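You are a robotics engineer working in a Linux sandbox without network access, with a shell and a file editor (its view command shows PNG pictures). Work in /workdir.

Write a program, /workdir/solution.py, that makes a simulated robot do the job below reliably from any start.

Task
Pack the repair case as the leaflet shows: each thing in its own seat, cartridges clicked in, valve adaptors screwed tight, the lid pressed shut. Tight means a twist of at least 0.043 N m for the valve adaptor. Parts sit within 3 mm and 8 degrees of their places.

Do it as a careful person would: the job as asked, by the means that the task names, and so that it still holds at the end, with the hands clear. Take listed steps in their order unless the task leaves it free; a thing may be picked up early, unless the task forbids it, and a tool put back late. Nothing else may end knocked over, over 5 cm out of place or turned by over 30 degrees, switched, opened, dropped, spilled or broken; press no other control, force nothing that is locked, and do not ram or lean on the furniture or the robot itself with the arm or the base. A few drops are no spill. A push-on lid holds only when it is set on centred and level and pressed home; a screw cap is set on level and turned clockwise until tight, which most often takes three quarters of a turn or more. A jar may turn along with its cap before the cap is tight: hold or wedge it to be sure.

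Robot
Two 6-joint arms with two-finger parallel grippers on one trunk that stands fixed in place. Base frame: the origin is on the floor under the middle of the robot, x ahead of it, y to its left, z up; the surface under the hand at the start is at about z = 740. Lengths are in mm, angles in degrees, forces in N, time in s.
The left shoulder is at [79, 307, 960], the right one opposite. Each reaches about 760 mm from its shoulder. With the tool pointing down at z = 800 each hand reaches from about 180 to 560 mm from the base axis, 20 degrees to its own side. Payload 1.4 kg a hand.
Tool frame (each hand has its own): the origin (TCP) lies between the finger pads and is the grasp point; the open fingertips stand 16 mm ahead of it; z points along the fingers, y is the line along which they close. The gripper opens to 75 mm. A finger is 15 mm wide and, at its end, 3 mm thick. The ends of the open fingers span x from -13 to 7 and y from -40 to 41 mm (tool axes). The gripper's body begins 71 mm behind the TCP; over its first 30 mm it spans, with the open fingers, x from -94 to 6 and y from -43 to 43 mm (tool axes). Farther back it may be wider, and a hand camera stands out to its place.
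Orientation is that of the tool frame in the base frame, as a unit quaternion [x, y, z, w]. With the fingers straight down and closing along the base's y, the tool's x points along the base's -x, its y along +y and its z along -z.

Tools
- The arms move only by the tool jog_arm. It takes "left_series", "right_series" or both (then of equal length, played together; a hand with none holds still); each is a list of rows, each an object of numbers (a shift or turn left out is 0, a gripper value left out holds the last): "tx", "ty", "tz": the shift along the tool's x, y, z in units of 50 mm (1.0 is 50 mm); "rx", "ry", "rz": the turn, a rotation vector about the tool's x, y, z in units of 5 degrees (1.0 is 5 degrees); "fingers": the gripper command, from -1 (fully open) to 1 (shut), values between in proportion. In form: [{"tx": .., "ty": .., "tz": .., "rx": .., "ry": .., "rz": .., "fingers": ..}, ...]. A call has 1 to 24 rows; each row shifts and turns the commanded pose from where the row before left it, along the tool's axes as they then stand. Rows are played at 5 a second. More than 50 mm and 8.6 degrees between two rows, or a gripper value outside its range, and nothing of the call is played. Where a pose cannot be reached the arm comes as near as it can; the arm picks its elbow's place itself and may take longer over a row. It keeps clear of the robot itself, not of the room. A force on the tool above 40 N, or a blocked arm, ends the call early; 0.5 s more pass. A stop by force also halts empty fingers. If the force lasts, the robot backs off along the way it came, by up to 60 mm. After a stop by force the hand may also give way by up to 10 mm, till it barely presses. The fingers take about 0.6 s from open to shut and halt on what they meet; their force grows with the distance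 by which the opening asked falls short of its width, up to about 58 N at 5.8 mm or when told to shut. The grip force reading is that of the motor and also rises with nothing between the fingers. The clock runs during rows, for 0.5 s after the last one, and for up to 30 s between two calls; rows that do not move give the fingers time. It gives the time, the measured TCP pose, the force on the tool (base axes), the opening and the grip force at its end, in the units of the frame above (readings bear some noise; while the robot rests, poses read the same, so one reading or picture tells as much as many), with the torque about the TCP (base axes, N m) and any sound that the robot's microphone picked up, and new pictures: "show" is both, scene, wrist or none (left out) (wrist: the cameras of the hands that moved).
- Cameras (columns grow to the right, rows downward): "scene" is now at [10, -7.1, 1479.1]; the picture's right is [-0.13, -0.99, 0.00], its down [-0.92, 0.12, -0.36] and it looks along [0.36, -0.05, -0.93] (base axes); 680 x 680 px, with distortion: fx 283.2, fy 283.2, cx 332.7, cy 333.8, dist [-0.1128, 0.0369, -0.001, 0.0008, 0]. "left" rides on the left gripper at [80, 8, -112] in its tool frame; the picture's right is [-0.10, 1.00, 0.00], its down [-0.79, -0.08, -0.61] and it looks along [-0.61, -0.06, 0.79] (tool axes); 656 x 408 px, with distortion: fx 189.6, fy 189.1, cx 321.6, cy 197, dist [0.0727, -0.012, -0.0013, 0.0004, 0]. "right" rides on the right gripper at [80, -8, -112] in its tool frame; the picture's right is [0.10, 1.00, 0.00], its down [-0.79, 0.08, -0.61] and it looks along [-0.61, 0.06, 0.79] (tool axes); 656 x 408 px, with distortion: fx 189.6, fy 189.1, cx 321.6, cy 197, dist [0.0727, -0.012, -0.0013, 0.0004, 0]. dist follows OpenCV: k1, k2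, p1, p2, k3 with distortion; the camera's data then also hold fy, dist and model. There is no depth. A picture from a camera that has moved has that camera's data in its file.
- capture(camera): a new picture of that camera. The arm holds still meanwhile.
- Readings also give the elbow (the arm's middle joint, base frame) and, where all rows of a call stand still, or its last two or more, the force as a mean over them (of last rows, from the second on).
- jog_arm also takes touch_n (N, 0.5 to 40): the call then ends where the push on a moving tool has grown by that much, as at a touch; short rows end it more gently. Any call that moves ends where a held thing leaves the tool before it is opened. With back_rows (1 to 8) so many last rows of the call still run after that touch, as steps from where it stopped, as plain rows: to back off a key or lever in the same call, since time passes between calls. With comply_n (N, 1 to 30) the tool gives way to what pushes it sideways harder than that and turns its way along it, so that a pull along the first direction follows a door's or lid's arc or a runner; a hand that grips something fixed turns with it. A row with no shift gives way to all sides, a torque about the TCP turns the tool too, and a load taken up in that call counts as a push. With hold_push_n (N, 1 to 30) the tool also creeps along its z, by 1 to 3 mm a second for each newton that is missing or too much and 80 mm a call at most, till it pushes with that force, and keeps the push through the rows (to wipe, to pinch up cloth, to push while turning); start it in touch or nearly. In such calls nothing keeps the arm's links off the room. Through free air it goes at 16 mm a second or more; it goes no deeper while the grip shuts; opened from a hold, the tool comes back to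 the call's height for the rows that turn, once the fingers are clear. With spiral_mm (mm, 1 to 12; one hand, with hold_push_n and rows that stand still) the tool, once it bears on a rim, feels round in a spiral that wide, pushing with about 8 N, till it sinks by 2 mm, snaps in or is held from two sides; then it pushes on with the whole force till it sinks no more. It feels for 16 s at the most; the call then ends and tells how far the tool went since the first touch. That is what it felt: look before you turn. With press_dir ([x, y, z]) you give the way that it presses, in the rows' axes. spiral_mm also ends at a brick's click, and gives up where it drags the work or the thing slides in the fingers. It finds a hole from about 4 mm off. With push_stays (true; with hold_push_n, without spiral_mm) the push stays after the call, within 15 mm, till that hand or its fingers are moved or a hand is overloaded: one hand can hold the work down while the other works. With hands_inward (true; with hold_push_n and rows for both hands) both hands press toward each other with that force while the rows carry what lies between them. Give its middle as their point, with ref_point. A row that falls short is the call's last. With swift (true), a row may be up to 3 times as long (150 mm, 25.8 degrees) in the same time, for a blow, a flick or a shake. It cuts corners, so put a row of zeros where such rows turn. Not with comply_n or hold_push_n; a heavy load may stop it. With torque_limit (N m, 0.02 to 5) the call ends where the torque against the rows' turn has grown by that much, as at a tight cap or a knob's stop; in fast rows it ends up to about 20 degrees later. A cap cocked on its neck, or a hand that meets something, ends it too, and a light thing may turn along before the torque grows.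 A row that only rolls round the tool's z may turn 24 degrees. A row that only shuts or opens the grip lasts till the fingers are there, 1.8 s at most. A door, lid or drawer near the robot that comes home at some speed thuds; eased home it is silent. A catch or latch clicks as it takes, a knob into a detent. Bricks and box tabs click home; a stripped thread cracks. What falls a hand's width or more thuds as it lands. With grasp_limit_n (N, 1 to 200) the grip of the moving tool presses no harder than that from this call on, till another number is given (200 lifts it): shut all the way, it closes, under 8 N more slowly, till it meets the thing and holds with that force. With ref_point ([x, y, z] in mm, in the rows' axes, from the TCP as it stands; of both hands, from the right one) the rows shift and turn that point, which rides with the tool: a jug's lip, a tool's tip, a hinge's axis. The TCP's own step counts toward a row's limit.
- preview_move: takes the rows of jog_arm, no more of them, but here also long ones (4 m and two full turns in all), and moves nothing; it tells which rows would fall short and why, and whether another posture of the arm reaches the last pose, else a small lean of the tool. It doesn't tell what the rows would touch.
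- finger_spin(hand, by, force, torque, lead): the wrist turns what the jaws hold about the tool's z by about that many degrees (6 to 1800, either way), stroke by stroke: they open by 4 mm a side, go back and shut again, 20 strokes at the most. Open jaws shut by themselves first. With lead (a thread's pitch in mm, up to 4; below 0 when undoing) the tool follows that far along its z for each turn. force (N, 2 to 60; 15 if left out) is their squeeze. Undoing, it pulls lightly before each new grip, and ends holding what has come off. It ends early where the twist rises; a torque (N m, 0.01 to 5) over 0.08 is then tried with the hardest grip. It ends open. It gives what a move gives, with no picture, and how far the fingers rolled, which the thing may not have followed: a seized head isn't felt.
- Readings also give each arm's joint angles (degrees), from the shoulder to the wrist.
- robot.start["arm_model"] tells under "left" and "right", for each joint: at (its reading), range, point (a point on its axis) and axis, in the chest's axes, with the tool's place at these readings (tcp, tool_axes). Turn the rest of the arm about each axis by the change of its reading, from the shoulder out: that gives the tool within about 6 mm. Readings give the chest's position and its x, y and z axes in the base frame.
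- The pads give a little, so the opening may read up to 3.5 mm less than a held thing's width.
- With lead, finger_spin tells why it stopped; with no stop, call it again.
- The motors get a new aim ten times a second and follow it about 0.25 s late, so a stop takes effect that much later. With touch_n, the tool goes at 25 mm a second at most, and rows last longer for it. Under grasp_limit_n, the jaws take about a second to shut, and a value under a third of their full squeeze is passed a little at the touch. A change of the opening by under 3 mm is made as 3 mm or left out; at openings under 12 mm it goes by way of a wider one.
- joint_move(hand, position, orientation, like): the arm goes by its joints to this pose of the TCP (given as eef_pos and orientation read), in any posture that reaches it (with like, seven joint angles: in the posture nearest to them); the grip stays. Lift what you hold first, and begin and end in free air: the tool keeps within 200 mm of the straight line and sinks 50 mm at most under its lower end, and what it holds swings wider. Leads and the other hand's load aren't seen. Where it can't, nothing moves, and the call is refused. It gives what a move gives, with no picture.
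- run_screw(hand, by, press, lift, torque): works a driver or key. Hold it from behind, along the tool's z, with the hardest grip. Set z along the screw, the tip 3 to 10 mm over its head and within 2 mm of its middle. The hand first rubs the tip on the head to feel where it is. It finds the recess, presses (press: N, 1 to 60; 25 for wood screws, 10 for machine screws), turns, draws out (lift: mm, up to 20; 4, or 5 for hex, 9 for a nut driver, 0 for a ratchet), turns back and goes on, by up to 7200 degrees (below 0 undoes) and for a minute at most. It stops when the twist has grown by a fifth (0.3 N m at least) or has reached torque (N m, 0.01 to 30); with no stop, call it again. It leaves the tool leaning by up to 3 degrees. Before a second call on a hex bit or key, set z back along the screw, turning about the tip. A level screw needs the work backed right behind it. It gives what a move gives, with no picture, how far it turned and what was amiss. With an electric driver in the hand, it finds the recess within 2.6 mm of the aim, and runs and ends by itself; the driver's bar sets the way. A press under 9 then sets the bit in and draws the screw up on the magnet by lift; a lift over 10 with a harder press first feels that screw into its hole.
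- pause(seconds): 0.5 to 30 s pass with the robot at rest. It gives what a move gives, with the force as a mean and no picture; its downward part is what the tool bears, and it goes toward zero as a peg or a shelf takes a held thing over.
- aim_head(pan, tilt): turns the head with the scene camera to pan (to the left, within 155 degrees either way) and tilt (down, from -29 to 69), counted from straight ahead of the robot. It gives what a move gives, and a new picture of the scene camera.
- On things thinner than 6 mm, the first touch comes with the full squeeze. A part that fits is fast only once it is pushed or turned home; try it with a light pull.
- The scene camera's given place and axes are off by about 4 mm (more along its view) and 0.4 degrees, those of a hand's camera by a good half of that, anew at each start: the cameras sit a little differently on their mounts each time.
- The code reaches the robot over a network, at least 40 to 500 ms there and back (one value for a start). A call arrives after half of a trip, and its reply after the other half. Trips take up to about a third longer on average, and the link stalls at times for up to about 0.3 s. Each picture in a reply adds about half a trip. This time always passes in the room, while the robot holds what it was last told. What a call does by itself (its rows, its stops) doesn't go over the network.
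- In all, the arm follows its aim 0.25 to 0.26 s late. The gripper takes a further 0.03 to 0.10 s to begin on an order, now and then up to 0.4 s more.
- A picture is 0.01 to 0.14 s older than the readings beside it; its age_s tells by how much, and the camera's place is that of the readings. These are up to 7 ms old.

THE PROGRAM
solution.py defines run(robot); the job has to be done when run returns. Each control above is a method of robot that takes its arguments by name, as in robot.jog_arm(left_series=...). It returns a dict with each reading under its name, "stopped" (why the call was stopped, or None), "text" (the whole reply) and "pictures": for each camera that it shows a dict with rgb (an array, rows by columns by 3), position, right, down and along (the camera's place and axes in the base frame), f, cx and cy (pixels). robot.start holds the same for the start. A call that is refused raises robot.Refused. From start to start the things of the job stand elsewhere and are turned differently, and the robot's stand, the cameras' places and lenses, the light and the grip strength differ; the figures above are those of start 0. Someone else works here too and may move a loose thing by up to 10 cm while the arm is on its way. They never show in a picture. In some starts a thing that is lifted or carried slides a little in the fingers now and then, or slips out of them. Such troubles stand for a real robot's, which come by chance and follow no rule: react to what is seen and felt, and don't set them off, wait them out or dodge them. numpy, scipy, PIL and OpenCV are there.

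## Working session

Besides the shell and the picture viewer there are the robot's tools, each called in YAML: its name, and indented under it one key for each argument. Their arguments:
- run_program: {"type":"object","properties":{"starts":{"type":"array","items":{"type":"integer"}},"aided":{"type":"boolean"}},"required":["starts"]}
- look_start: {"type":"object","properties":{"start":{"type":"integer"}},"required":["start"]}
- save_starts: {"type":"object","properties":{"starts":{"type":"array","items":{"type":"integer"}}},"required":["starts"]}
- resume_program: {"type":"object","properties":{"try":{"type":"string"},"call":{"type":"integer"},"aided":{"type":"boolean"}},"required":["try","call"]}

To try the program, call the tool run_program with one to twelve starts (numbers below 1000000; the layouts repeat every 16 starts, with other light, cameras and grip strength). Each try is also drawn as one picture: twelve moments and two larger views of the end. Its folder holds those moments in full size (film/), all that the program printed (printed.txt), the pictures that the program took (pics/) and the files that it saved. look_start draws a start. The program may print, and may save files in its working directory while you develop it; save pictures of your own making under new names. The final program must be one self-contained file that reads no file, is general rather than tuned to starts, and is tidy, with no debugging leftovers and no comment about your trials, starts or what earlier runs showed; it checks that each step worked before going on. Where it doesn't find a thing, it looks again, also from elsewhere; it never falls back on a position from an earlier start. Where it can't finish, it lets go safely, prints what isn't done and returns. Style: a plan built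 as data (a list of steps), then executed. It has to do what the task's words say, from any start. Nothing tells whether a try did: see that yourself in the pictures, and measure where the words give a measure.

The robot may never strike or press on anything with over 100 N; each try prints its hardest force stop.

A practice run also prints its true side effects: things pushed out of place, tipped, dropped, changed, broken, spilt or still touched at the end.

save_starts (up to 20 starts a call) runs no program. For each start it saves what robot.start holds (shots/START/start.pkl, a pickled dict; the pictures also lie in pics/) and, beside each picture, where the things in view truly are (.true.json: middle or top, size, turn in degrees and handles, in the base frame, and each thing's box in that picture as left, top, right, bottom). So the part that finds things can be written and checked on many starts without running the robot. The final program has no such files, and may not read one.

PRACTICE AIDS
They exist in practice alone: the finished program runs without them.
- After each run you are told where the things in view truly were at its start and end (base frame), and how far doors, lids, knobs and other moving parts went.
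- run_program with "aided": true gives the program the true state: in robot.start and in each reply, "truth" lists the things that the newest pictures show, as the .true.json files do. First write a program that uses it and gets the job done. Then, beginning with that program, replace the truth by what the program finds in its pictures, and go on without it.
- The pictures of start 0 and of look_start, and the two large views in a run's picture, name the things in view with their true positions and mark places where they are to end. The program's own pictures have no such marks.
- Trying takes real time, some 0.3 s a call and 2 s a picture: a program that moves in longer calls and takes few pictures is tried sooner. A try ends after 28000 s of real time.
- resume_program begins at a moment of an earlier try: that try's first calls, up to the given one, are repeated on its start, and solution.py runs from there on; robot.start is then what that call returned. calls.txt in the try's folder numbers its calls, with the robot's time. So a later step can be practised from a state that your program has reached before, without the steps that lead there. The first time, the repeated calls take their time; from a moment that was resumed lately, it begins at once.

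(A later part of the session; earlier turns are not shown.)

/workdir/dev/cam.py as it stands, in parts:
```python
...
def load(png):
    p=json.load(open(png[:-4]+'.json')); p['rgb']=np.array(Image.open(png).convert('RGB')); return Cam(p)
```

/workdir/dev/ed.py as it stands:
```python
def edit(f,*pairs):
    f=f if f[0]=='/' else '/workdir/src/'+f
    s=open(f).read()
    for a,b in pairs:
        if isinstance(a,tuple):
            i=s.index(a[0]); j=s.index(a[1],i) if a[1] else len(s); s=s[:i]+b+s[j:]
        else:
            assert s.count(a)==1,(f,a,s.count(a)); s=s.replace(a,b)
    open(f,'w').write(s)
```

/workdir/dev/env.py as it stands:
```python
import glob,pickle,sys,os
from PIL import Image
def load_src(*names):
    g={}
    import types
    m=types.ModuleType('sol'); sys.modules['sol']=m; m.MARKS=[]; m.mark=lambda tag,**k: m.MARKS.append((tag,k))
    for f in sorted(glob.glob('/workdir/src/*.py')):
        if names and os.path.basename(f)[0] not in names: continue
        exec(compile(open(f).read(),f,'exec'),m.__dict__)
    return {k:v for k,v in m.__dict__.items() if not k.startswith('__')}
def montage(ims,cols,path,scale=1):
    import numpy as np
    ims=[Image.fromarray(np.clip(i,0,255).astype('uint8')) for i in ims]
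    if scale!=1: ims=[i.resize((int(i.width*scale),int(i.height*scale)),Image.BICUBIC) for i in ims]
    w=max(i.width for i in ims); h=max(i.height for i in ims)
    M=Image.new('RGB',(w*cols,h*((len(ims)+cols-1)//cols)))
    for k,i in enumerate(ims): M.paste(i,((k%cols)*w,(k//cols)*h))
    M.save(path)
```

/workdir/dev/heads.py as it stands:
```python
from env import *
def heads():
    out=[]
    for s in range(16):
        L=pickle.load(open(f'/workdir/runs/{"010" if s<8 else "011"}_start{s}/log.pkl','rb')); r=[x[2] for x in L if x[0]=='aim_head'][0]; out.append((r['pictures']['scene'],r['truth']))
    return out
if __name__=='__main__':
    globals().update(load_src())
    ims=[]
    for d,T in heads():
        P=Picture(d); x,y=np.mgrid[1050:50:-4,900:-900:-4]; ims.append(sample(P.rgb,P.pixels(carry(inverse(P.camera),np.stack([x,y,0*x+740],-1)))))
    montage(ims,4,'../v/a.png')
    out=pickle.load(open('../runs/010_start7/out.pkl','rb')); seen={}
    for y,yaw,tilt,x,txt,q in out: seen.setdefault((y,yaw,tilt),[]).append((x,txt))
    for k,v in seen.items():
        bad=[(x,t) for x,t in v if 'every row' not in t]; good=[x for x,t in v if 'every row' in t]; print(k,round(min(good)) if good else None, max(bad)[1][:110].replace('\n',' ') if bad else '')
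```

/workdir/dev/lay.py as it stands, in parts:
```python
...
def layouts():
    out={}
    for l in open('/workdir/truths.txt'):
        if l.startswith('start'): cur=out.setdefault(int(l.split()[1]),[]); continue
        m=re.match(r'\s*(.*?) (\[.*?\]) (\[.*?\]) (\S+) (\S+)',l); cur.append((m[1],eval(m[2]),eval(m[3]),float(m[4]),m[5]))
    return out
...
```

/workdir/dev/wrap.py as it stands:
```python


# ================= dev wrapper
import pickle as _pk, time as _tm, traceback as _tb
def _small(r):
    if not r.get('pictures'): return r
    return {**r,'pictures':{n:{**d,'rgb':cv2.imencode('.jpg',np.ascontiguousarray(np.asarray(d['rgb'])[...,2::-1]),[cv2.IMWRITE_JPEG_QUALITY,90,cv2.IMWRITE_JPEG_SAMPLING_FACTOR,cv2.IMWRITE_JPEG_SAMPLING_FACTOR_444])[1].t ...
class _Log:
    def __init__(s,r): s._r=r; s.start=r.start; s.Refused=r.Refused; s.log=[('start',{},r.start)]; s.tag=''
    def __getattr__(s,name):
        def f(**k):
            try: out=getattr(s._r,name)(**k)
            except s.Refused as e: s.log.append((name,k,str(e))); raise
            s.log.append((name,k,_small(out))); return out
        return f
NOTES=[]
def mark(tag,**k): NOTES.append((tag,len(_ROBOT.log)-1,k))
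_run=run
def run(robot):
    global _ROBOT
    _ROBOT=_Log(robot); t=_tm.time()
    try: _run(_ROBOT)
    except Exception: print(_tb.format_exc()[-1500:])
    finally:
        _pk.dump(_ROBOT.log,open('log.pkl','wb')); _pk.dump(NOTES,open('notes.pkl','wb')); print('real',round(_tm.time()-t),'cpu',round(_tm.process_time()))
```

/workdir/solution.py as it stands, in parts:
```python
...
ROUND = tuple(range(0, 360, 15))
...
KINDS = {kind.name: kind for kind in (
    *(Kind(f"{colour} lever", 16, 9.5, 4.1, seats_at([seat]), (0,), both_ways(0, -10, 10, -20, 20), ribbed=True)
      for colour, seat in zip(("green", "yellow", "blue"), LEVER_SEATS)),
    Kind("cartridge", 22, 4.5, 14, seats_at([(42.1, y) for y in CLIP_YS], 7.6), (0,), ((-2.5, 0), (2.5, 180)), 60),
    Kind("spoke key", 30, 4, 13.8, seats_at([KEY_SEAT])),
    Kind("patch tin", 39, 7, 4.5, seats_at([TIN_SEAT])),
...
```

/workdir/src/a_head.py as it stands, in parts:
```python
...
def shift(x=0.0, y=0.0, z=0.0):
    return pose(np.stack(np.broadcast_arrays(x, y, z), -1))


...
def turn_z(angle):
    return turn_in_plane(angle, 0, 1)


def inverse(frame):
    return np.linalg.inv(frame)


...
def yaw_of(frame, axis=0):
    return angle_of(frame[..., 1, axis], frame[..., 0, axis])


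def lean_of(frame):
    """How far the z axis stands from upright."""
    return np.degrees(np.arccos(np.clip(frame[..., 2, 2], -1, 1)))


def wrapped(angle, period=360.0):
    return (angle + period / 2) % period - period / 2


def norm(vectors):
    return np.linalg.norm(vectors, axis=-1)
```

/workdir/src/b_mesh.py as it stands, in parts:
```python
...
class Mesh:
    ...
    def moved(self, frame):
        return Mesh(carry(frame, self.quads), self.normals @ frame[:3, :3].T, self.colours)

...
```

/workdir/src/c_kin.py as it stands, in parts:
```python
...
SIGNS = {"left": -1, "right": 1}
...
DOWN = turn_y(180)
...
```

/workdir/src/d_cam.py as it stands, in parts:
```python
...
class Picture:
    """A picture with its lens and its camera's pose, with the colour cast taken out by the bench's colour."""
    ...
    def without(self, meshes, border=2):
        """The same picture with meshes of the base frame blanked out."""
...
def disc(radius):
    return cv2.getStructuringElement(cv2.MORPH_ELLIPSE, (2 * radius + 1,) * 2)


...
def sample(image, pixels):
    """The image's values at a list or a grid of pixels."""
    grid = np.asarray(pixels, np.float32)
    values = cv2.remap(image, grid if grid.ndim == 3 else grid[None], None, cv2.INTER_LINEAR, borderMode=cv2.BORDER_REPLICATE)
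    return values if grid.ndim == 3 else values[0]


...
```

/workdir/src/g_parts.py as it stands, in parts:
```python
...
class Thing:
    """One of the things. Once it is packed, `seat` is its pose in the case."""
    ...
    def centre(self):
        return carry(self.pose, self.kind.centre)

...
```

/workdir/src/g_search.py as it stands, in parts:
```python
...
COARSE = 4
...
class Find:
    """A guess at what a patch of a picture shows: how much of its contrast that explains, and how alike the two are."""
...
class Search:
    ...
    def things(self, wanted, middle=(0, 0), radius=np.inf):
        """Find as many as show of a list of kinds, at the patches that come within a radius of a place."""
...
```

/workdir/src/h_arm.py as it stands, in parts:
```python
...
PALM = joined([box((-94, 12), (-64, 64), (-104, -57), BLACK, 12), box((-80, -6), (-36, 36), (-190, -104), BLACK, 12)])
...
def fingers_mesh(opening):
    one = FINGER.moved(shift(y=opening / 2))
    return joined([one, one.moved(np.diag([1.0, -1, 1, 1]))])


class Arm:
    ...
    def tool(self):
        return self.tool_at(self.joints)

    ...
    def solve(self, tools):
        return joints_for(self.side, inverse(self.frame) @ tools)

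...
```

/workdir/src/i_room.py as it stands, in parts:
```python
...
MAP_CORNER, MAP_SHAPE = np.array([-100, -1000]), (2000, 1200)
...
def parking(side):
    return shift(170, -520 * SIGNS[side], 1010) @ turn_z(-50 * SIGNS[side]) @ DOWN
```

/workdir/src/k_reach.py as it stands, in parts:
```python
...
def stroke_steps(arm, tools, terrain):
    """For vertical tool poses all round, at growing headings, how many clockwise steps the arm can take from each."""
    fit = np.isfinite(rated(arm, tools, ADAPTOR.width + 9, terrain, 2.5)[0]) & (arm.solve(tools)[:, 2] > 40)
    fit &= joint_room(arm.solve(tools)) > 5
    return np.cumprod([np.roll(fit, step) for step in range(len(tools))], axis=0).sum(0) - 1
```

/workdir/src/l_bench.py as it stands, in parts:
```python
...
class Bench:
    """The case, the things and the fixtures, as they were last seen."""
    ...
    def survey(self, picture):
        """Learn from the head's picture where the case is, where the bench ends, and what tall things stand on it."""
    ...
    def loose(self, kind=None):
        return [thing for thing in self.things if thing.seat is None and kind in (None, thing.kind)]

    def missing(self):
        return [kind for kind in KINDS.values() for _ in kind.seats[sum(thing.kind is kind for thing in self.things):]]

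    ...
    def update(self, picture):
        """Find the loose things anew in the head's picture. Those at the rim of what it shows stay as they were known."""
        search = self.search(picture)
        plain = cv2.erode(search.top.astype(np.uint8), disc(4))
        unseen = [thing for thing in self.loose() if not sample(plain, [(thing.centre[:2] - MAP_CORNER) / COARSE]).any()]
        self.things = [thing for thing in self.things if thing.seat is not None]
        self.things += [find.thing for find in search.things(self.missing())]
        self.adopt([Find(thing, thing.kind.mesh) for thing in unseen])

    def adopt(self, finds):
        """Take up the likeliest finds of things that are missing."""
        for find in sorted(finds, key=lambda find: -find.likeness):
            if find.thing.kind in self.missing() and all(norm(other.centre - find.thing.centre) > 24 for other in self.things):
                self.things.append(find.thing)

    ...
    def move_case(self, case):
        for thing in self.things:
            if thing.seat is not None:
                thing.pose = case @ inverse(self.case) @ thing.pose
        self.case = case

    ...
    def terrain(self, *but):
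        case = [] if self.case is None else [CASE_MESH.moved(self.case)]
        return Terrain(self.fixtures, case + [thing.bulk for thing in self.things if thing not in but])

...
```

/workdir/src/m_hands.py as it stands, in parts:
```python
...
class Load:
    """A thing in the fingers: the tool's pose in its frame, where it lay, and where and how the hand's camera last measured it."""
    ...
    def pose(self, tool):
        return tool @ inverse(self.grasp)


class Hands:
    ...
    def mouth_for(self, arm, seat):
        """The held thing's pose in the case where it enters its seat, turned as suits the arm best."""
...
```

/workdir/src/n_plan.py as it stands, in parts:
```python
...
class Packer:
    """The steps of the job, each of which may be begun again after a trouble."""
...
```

```bash
cd /workdir/dev; cat > tmp.py <<'E'
from ed import edit
edit('l_bench.py',
 (('        search = self.search(picture)\n        plain','    def adopt'),'''        def in_plain_view(thing):
            return sample(plain, [(thing.centre[:2] - MAP_CORNER) / COARSE]).any()

        search = self.search(picture)
        plain = cv2.erode(search.top.astype(np.uint8), disc(4))
        unseen = [thing for thing in self.loose() if not in_plain_view(thing)]
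        self.things = [thing for thing in self.things if thing.seat is not None]
        self.things += [find.thing for find in search.things(self.missing()) if find.likeness > 0.88 or in_plain_view(find.thing)]
        self.adopt([Find(thing, thing.kind.mesh) for thing in unseen])

'''))
E
python3 tmp.py; cat > dry.py <<'E'
from heads import *
import numpy as np,time,copy
G=load_src(); globals().update(G); np.set_printoptions(precision=0,suppress=True)
from lay import layouts
LAY=layouts()
NM={'rim tape':'rim tape','patch tin':'patch tin','brake pad':'brake pad','marking chalk':'chalk','glue pot':'glue pot','lamp cell':'lamp cell','gas cartridge':'cartridge','tyre lever':None}
if not os.path.exists('dry.pkl'):
    out={}
    for s,(d,T) in enumerate(heads()):
        P=Picture(d).without([m.moved(parking(a)) for a in SIGNS for m in (PALM,fingers_mesh(75))],7); B=Bench(); B.survey(P); B.update(P)
        for n,p,sz,yaw,tilt in LAY[s]:
            if n in NM and all(norm(t.centre[:2]-p[:2])>20 for t in B.things):
                k=KINDS[NM[n]] if NM[n] else [k for k in B.missing() if 'lever' in k.name][0]; B.things.append(Thing(k,shift(p[0],p[1],740)@turn_z(yaw+90*('pad' in n))))
        for k in B.missing(): print(s,'missing',k.name)
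        out[s]=(B.case,cv2.imencode('.png',B.fixtures)[1],cv2.imencode('.png',B.firm.astype('u1'))[1],[(t.kind.name,t.pose) for t in B.things])
    pickle.dump(out,open('dry.pkl','wb'))
D=pickle.load(open('dry.pkl','rb'))
class R: start=pickle.load(open('../shots/0/start.pkl','rb'))
def short(k): return k.name.split()[0 if 'lever' in k.name else -1][:3]
class Mock(Hands):
    def head_picture(s): pass
    def seek(s,k): pass
    def take(s,arm,t,tool,finely):
        arm.load=Load(t,inverse(t.pose)@tool,10,t.pose); s.o.append(f"{short(t.kind)}:{arm.side[0]}{lean_of(tool@DOWN):.0f}"); s.n+=1; return True
    def set_down(s,arm,tool,rest): arm.load.thing.pose=rest; arm.load=None; s.o[-1]+='>'
    def insert(s,arm,seat,presses=()):
        m=s.mouth_for(arm,seat); t=arm.load.thing; t.seat=m@shift(z=-t.kind.rim); t.pose=s.bench.case@t.seat; e=arm.solve(t.pose@arm.load.grasp)[2]; s.o[-1]+=f'/{e:.0f}'*int(e<62)
    def let_go(s,arm): t=arm.load.thing; arm.load=None; return t
    def sight_packed(s,a,t): pass
    def draw_back(s,a): pass
    def drag_case(s,arm,grasp,goal): s.o.append(f"DRAG{arm.side[0]}{lean_of(grasp@DOWN):.0f}{np.r_[(goal-s.bench.case)[:2,3],wrapped(yaw_of(goal)-yaw_of(s.bench.case))]}"); s.bench.move_case(goal)
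    def draw_in(s,p,t): s.o.append(f"PULL{short(t.kind)}{t.centre[:2]}{p.arm.side[0]}{lean_of(p.tool@DOWN):.0f}/{p.arm.solve(p.tool)[2]:.0f}{p.way[:2]}"); t.pose=pose(p.way)@t.pose; return True
    def screw_tight(s,t):
        g=shift(*t.seat[:2,3],SCREW_TIPS+15)@turn_z(np.array(ROUND))@DOWN@shift(1); s.o[-1]+='~%d'%max(stroke_steps(a,s.bench.case@g,s.bench.terrain(t)).max() for a in s.arms)
        for a in s.arms: a.load=None
def setup(s):
    P=Packer(R); H=P.hands=Mock(R); H.o=[]; H.n=0; B=P.bench=H.bench; P.arms=H.arms
    B.case,f,m,th=D[s]; B.fixtures=cv2.imdecode(f,0); B.firm=cv2.imdecode(m,0)>0; B.things=[Thing(KINDS[n],p) for n,p in th]; B.update=lambda p:None
    return P,H,B
if __name__=='__main__':
  for s in map(int,sys.argv[1:]) if sys.argv[1:] else range(16):
    P,H,B=setup(s); t0=time.time()
    for st in PLAN[1:]:
        try: st.action(P,*st.arguments)
        except Trouble as e: H.o.append(f'!!{st.text}: {e}!!'); [setattr(a,'load',None) for a in H.arms]
    print(s,f'{time.time()-t0:.0f}s n={H.n}',' '.join(H.o),flush=True)
E
python3 dry.py 0 2>&1 | tail -8; (python3 dry.py 1 2 3 4 5 6 7 > /tmp/d1 2>&1 & python3 dry.py 8 9 10 11 12 13 14 15 > /tmp/d2 2>&1; wait); cat /tmp/d1 /tmp/d2 | cut -c1-600
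```

```text
7 missing valve adaptor
0 25s n=28 gre:l30> gre:l38/57 yel:l0> yel:r15 blu:l0> blu:r15 car:r0 car:r8 key:l23> key:r0 tin:r0 tap:l38 pad:r0 pad:l0> pad:r0 ada:r0> ada:r45> ada:r0~15 ada:r15> ada:r30> ada:r0~15 cel:r0 cel:r30 hea:r0 cha:l0> cha:r0 pot:r0 PULLlid[ 622. -620.]r0/40[-100.   84.] lid:r23
1 15s n=23 hea:r0> DRAGr0[-69.   7.   0.] PULLgre[761. 143.]l56/34[-65. 113.] gre:l45> gre:l45/57 yel:l38/56 blu:r38 car:r0 car:r0 key:l38> key:r0 tin:r38 tap:r23 pad:r0/60 pad:r45 ada:r30> ada:r0~15 ada:r30> ada:l0~14 cel:l0 cel:l0 hea:r0 cha:l0/57 pot:l8/55 lid:r0
2 28s n=27 tap:l0> hea:l0> DRAGl0[-16.  97. -12.] gre:l30 PULLyel[792. 212.]l60/41[-122.  -44.] PULLyel[670. 167.]l32/35[-85.  31.] yel:l8 blu:l0/59 car:r0> car:r15 car:r38> car:r8 key:l23 tin:l0 tap:l0 pad:l0 pad:l0 ada:r45> ada:r0~15 ada:r0> ada:r30> ada:r0~15 cel:l30 PULLcel[819. 334.]l76/34[-130.    0.] cel:l38> cel:r0 hea:l0 cha:l0 pot:l45> pot:r0 lid:r15
3 17s n=26 cel:l0> car:l0> pad:l8> tap:l0> DRAGr0[-84.  64.  12.] gre:l23 yel:l38 blu:l15> blu:l0 car:l0 car:r0/62 key:l0 tin:l23 tap:l0/57 pad:l0 pad:l0 ada:r30> ada:r0/48~15 ada:r0> ada:r38> ada:l0~15 cel:l0 cel:l0 hea:l0 cha:l8 pot:l0 lid:r0
4 45s n=33 cel:l0> cha:l0> hea:l0> tin:l0> key:l0> pad:l15> pad:l30> blu:r53> PULLyel[590. 301.]l0/61[-100.  -84.] PULLyel[490. 218.]r44/42[-100.  -84.] yel:r23> DRAGr0[-149.  195.    0.] gre:l15 yel:r23/56 blu:r15/59 car:r0> car:r38/49 car:r8> car:l45 key:l0 tin:l0/58 tap:l38 pad:l15 pad:l30 ada:r0> ada:l45> ada:l0~15 ada:r38> ada:r30> ada:l0~15 cel:l0 cel:l0 hea:l0 cha:l0 PULLpot[794. 317.]l64/41[-130.    0.] pot:l38 PULLlid[ 647. -410.]r0/44[-130.    0.] lid:r53/58
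5 32s n=27 pot:r0> cha:l0> hea:l0> blu:l0> key:l23> ada:r45> DRAGr0[-65. 122. -12.] gre:l30 yel:l8> yel:l0 blu:l0 car:r8/59 car:r0/60 key:l0 tin:l0 tap:l0 pad:l0 pad:l53> pad:r0 ada:r0~15 ada:r30> ada:r0~14 cel:l30/61 cel:l23/55 hea:l0/62 cha:l0 pot:r0 lid:r30
6 28s n=27 key:l0> tin:l0> cha:l0> pot:l0> DRAGl0[-31. 148.   0.] gre:l23 yel:l0 blu:l0 car:r0> car:l0 car:r0> car:l0 key:l0 tin:l0 tap:l0 pad:l0 pad:l15 ada:r30> ada:l0~6 ada:r0> ada:r30> ada:l0~4 cel:l30 cel:l38 hea:l0/62 cha:l0/60 pot:l0 lid:r38/56
7 24s n=17 gre:l0 yel:l0 blu:l0 lid:r0> PULLcar[ 209. -265.]r0/148[122. -44.] car:r0/54 !!click in cartridge 2: the cartridge is out of reach!! key:l0 tin:l0 tap:l0 pad:l0 pad:l30 ada:r45> ada:r0~15 !!screw on valve adaptor 2: the valve adaptor does not show!! cel:r0 cel:l0 hea:l0 PULLcha[175.   9.]r40/104[100. -84.] !!stand in chalk: the chalk is out of reach!! PULLpot[177. 391.]l40/133[ 85. -31.] pot:l0 lid:r8
8 14s n=25 tin:l0> tap:l0> pad:l0> key:r0> DRAGr0[-54. 133. -24.] gre:l30 yel:l0 blu:l0/60 car:r0 car:r0 key:r0 tin:l0 tap:l0 pad:l0 pad:l8 ada:r45> ada:r0~15 ada:r0> ada:r30> ada:r0~15 cel:l0/61 cel:l0 hea:l0 cha:l0 pot:l0 lid:r15
9 27s n=23 PULLgre[697. 140.]l40/43[-65. 113.] gre:l23> gre:r23 yel:l0> yel:r23 blu:l0> blu:r30 car:r0 PULLlid[ 507. -601.]r0/73[16. 89.] PULLlid[ 523. -512.]r0/67[-47. -17.] PULLlid[ 476. -530.]r0/93[-50.   0.] !!click in cartridge 2: the lid is out of reach!! key:r0 tin:r0 tap:l23 pad:r8 pad:l38> pad:r0 ada:r0> ada:r45> ada:r0~15 !!screw on valve adaptor 2: the cartridge is out of reach!! cel:r0 cel:l0> cel:r0 hea:r23 cha:r23 pot:r0 lid:r0
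10 21s n=25 hea:r0> ada:r30> DRAGl0[ -9.  -0. -12.] gre:l0> gre:l0 yel:l0 blu:l0/60 car:r0 car:r8> car:r0 key:l0 tin:l0 PULLtap[204. 382.]l0/146[122. -44.] tap:l0 pad:l0 PULLpad[185. 284.]l44/134[100.  84.] pad:l0/61 ada:r0~15 ada:r8> ada:r30> ada:r0~15 cel:l0> cel:r0 cel:l38 hea:r0 cha:l0/58 pot:l0 lid:r0
11 22s n=26 tin:l0> DRAGr0[-2. 49.  0.] gre:r8 yel:l8/61 blu:l8> blu:l15/59 car:r0 car:r15 key:r0 tin:l0 tap:l0 pad:r0 pad:l15 ada:r0> ada:r30> ada:r0~15 ada:r0> ada:r30> ada:r0~15 cel:r0 cel:l0> cel:r0 hea:l0> hea:r0 cha:l30/58 pot:r0 lid:r15
12 15s n=23 DRAGr0[-90.  13.   0.] gre:l0 yel:l0 blu:l0> blu:l0/59 car:r0 car:r0 key:l23 tin:r30 tap:l23 pad:r0 pad:l0/60 ada:r0~15 ada:r45> ada:r0~15 cel:l0> cel:r0 cel:l8> cel:l37> cel:r0 hea:r0 cha:r38 pot:l23 lid:r38
13 18s n=23 gre:l0/60 yel:l8/60 blu:l15/59 car:r0 car:r0 key:l0 tin:l8 tap:r0 pad:l15/56 pad:l38> pad:r0 ada:r30> ada:r0~15 ada:r30> ada:r0~15 cel:l0> cel:r0 cel:l0> cel:r0 hea:r0 cha:l30/56 pot:r0 lid:r0
14 27s n=30 cel:l0> tap:r0> ada:r0> PULLcar[ 391. -204.]l28/39[-23. 128.] car:l0> DRAGr0[-127.  -13.   12.] gre:l30> gre:l45/60 PULLyel[687. 209.]l32/33[-122.  -44.] yel:l0> yel:l38/51 blu:l38/58 car:r0 car:l23 key:l0> key:r0 tin:r23 tap:r0 pad:l0> pad:r8 pad:l30/57 ada:r30> ada:r0~15 ada:r8> ada:r30> ada:r0~15 cel:l0 cel:l0 hea:l0/58 cha:l0/58 pot:l8/58 lid:r45> lid:r0
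15 29s n=27 cha:l0> hea:r0> ada:r30> DRAGr0[-79. -27.  24.] gre:l38> gre:r23 yel:l38/61 blu:l15> blu:r23 car:r0 !!click in cartridge 2: the cartridge is out of reach!! key:r0 tin:l0> tin:r0 tap:r30 pad:l23 pad:r38> pad:r0 ada:l0~15 ada:r38> ada:r0~15 cel:l0 cel:l38> cel:l0 hea:r0 cha:l0 pot:l0 lid:r45> lid:r0
```

```bash
cd /workdir; ls; wc -l src/*.py; cat build.sh
```

```text
build.sh
dev
pics
runs
shots
solution.py
src
src_015
start0
truths.txt
v
   101 src/a_head.py
    84 src/b_mesh.py
    66 src/c_kin.py
   149 src/d_cam.py
   135 src/e_match.py
    84 src/f_case.py
   154 src/g_parts.py
   165 src/g_search.py
   228 src/h_arm.py
    75 src/i_room.py
    61 src/j_calibrate.py
   107 src/k_grasp.py
   121 src/k_reach.py
   109 src/l_bench.py
   454 src/m_hands.py
   200 src/n_plan.py
  2293 total
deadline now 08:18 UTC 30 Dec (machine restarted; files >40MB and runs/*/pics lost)
#!/bin/bash
# usage: build.sh [dev files...]  (no args: final build)
cd /workdir
if [ $# -eq 0 ]; then cat src/*.py > solution.py; else cat src/*.py "$@" dev/wrap.py > solution.py; fi
python3 -c "import ast;ast.parse(open('/workdir/solution.py').read())" && wc -l solution.py
python3 dev/lint.py
```

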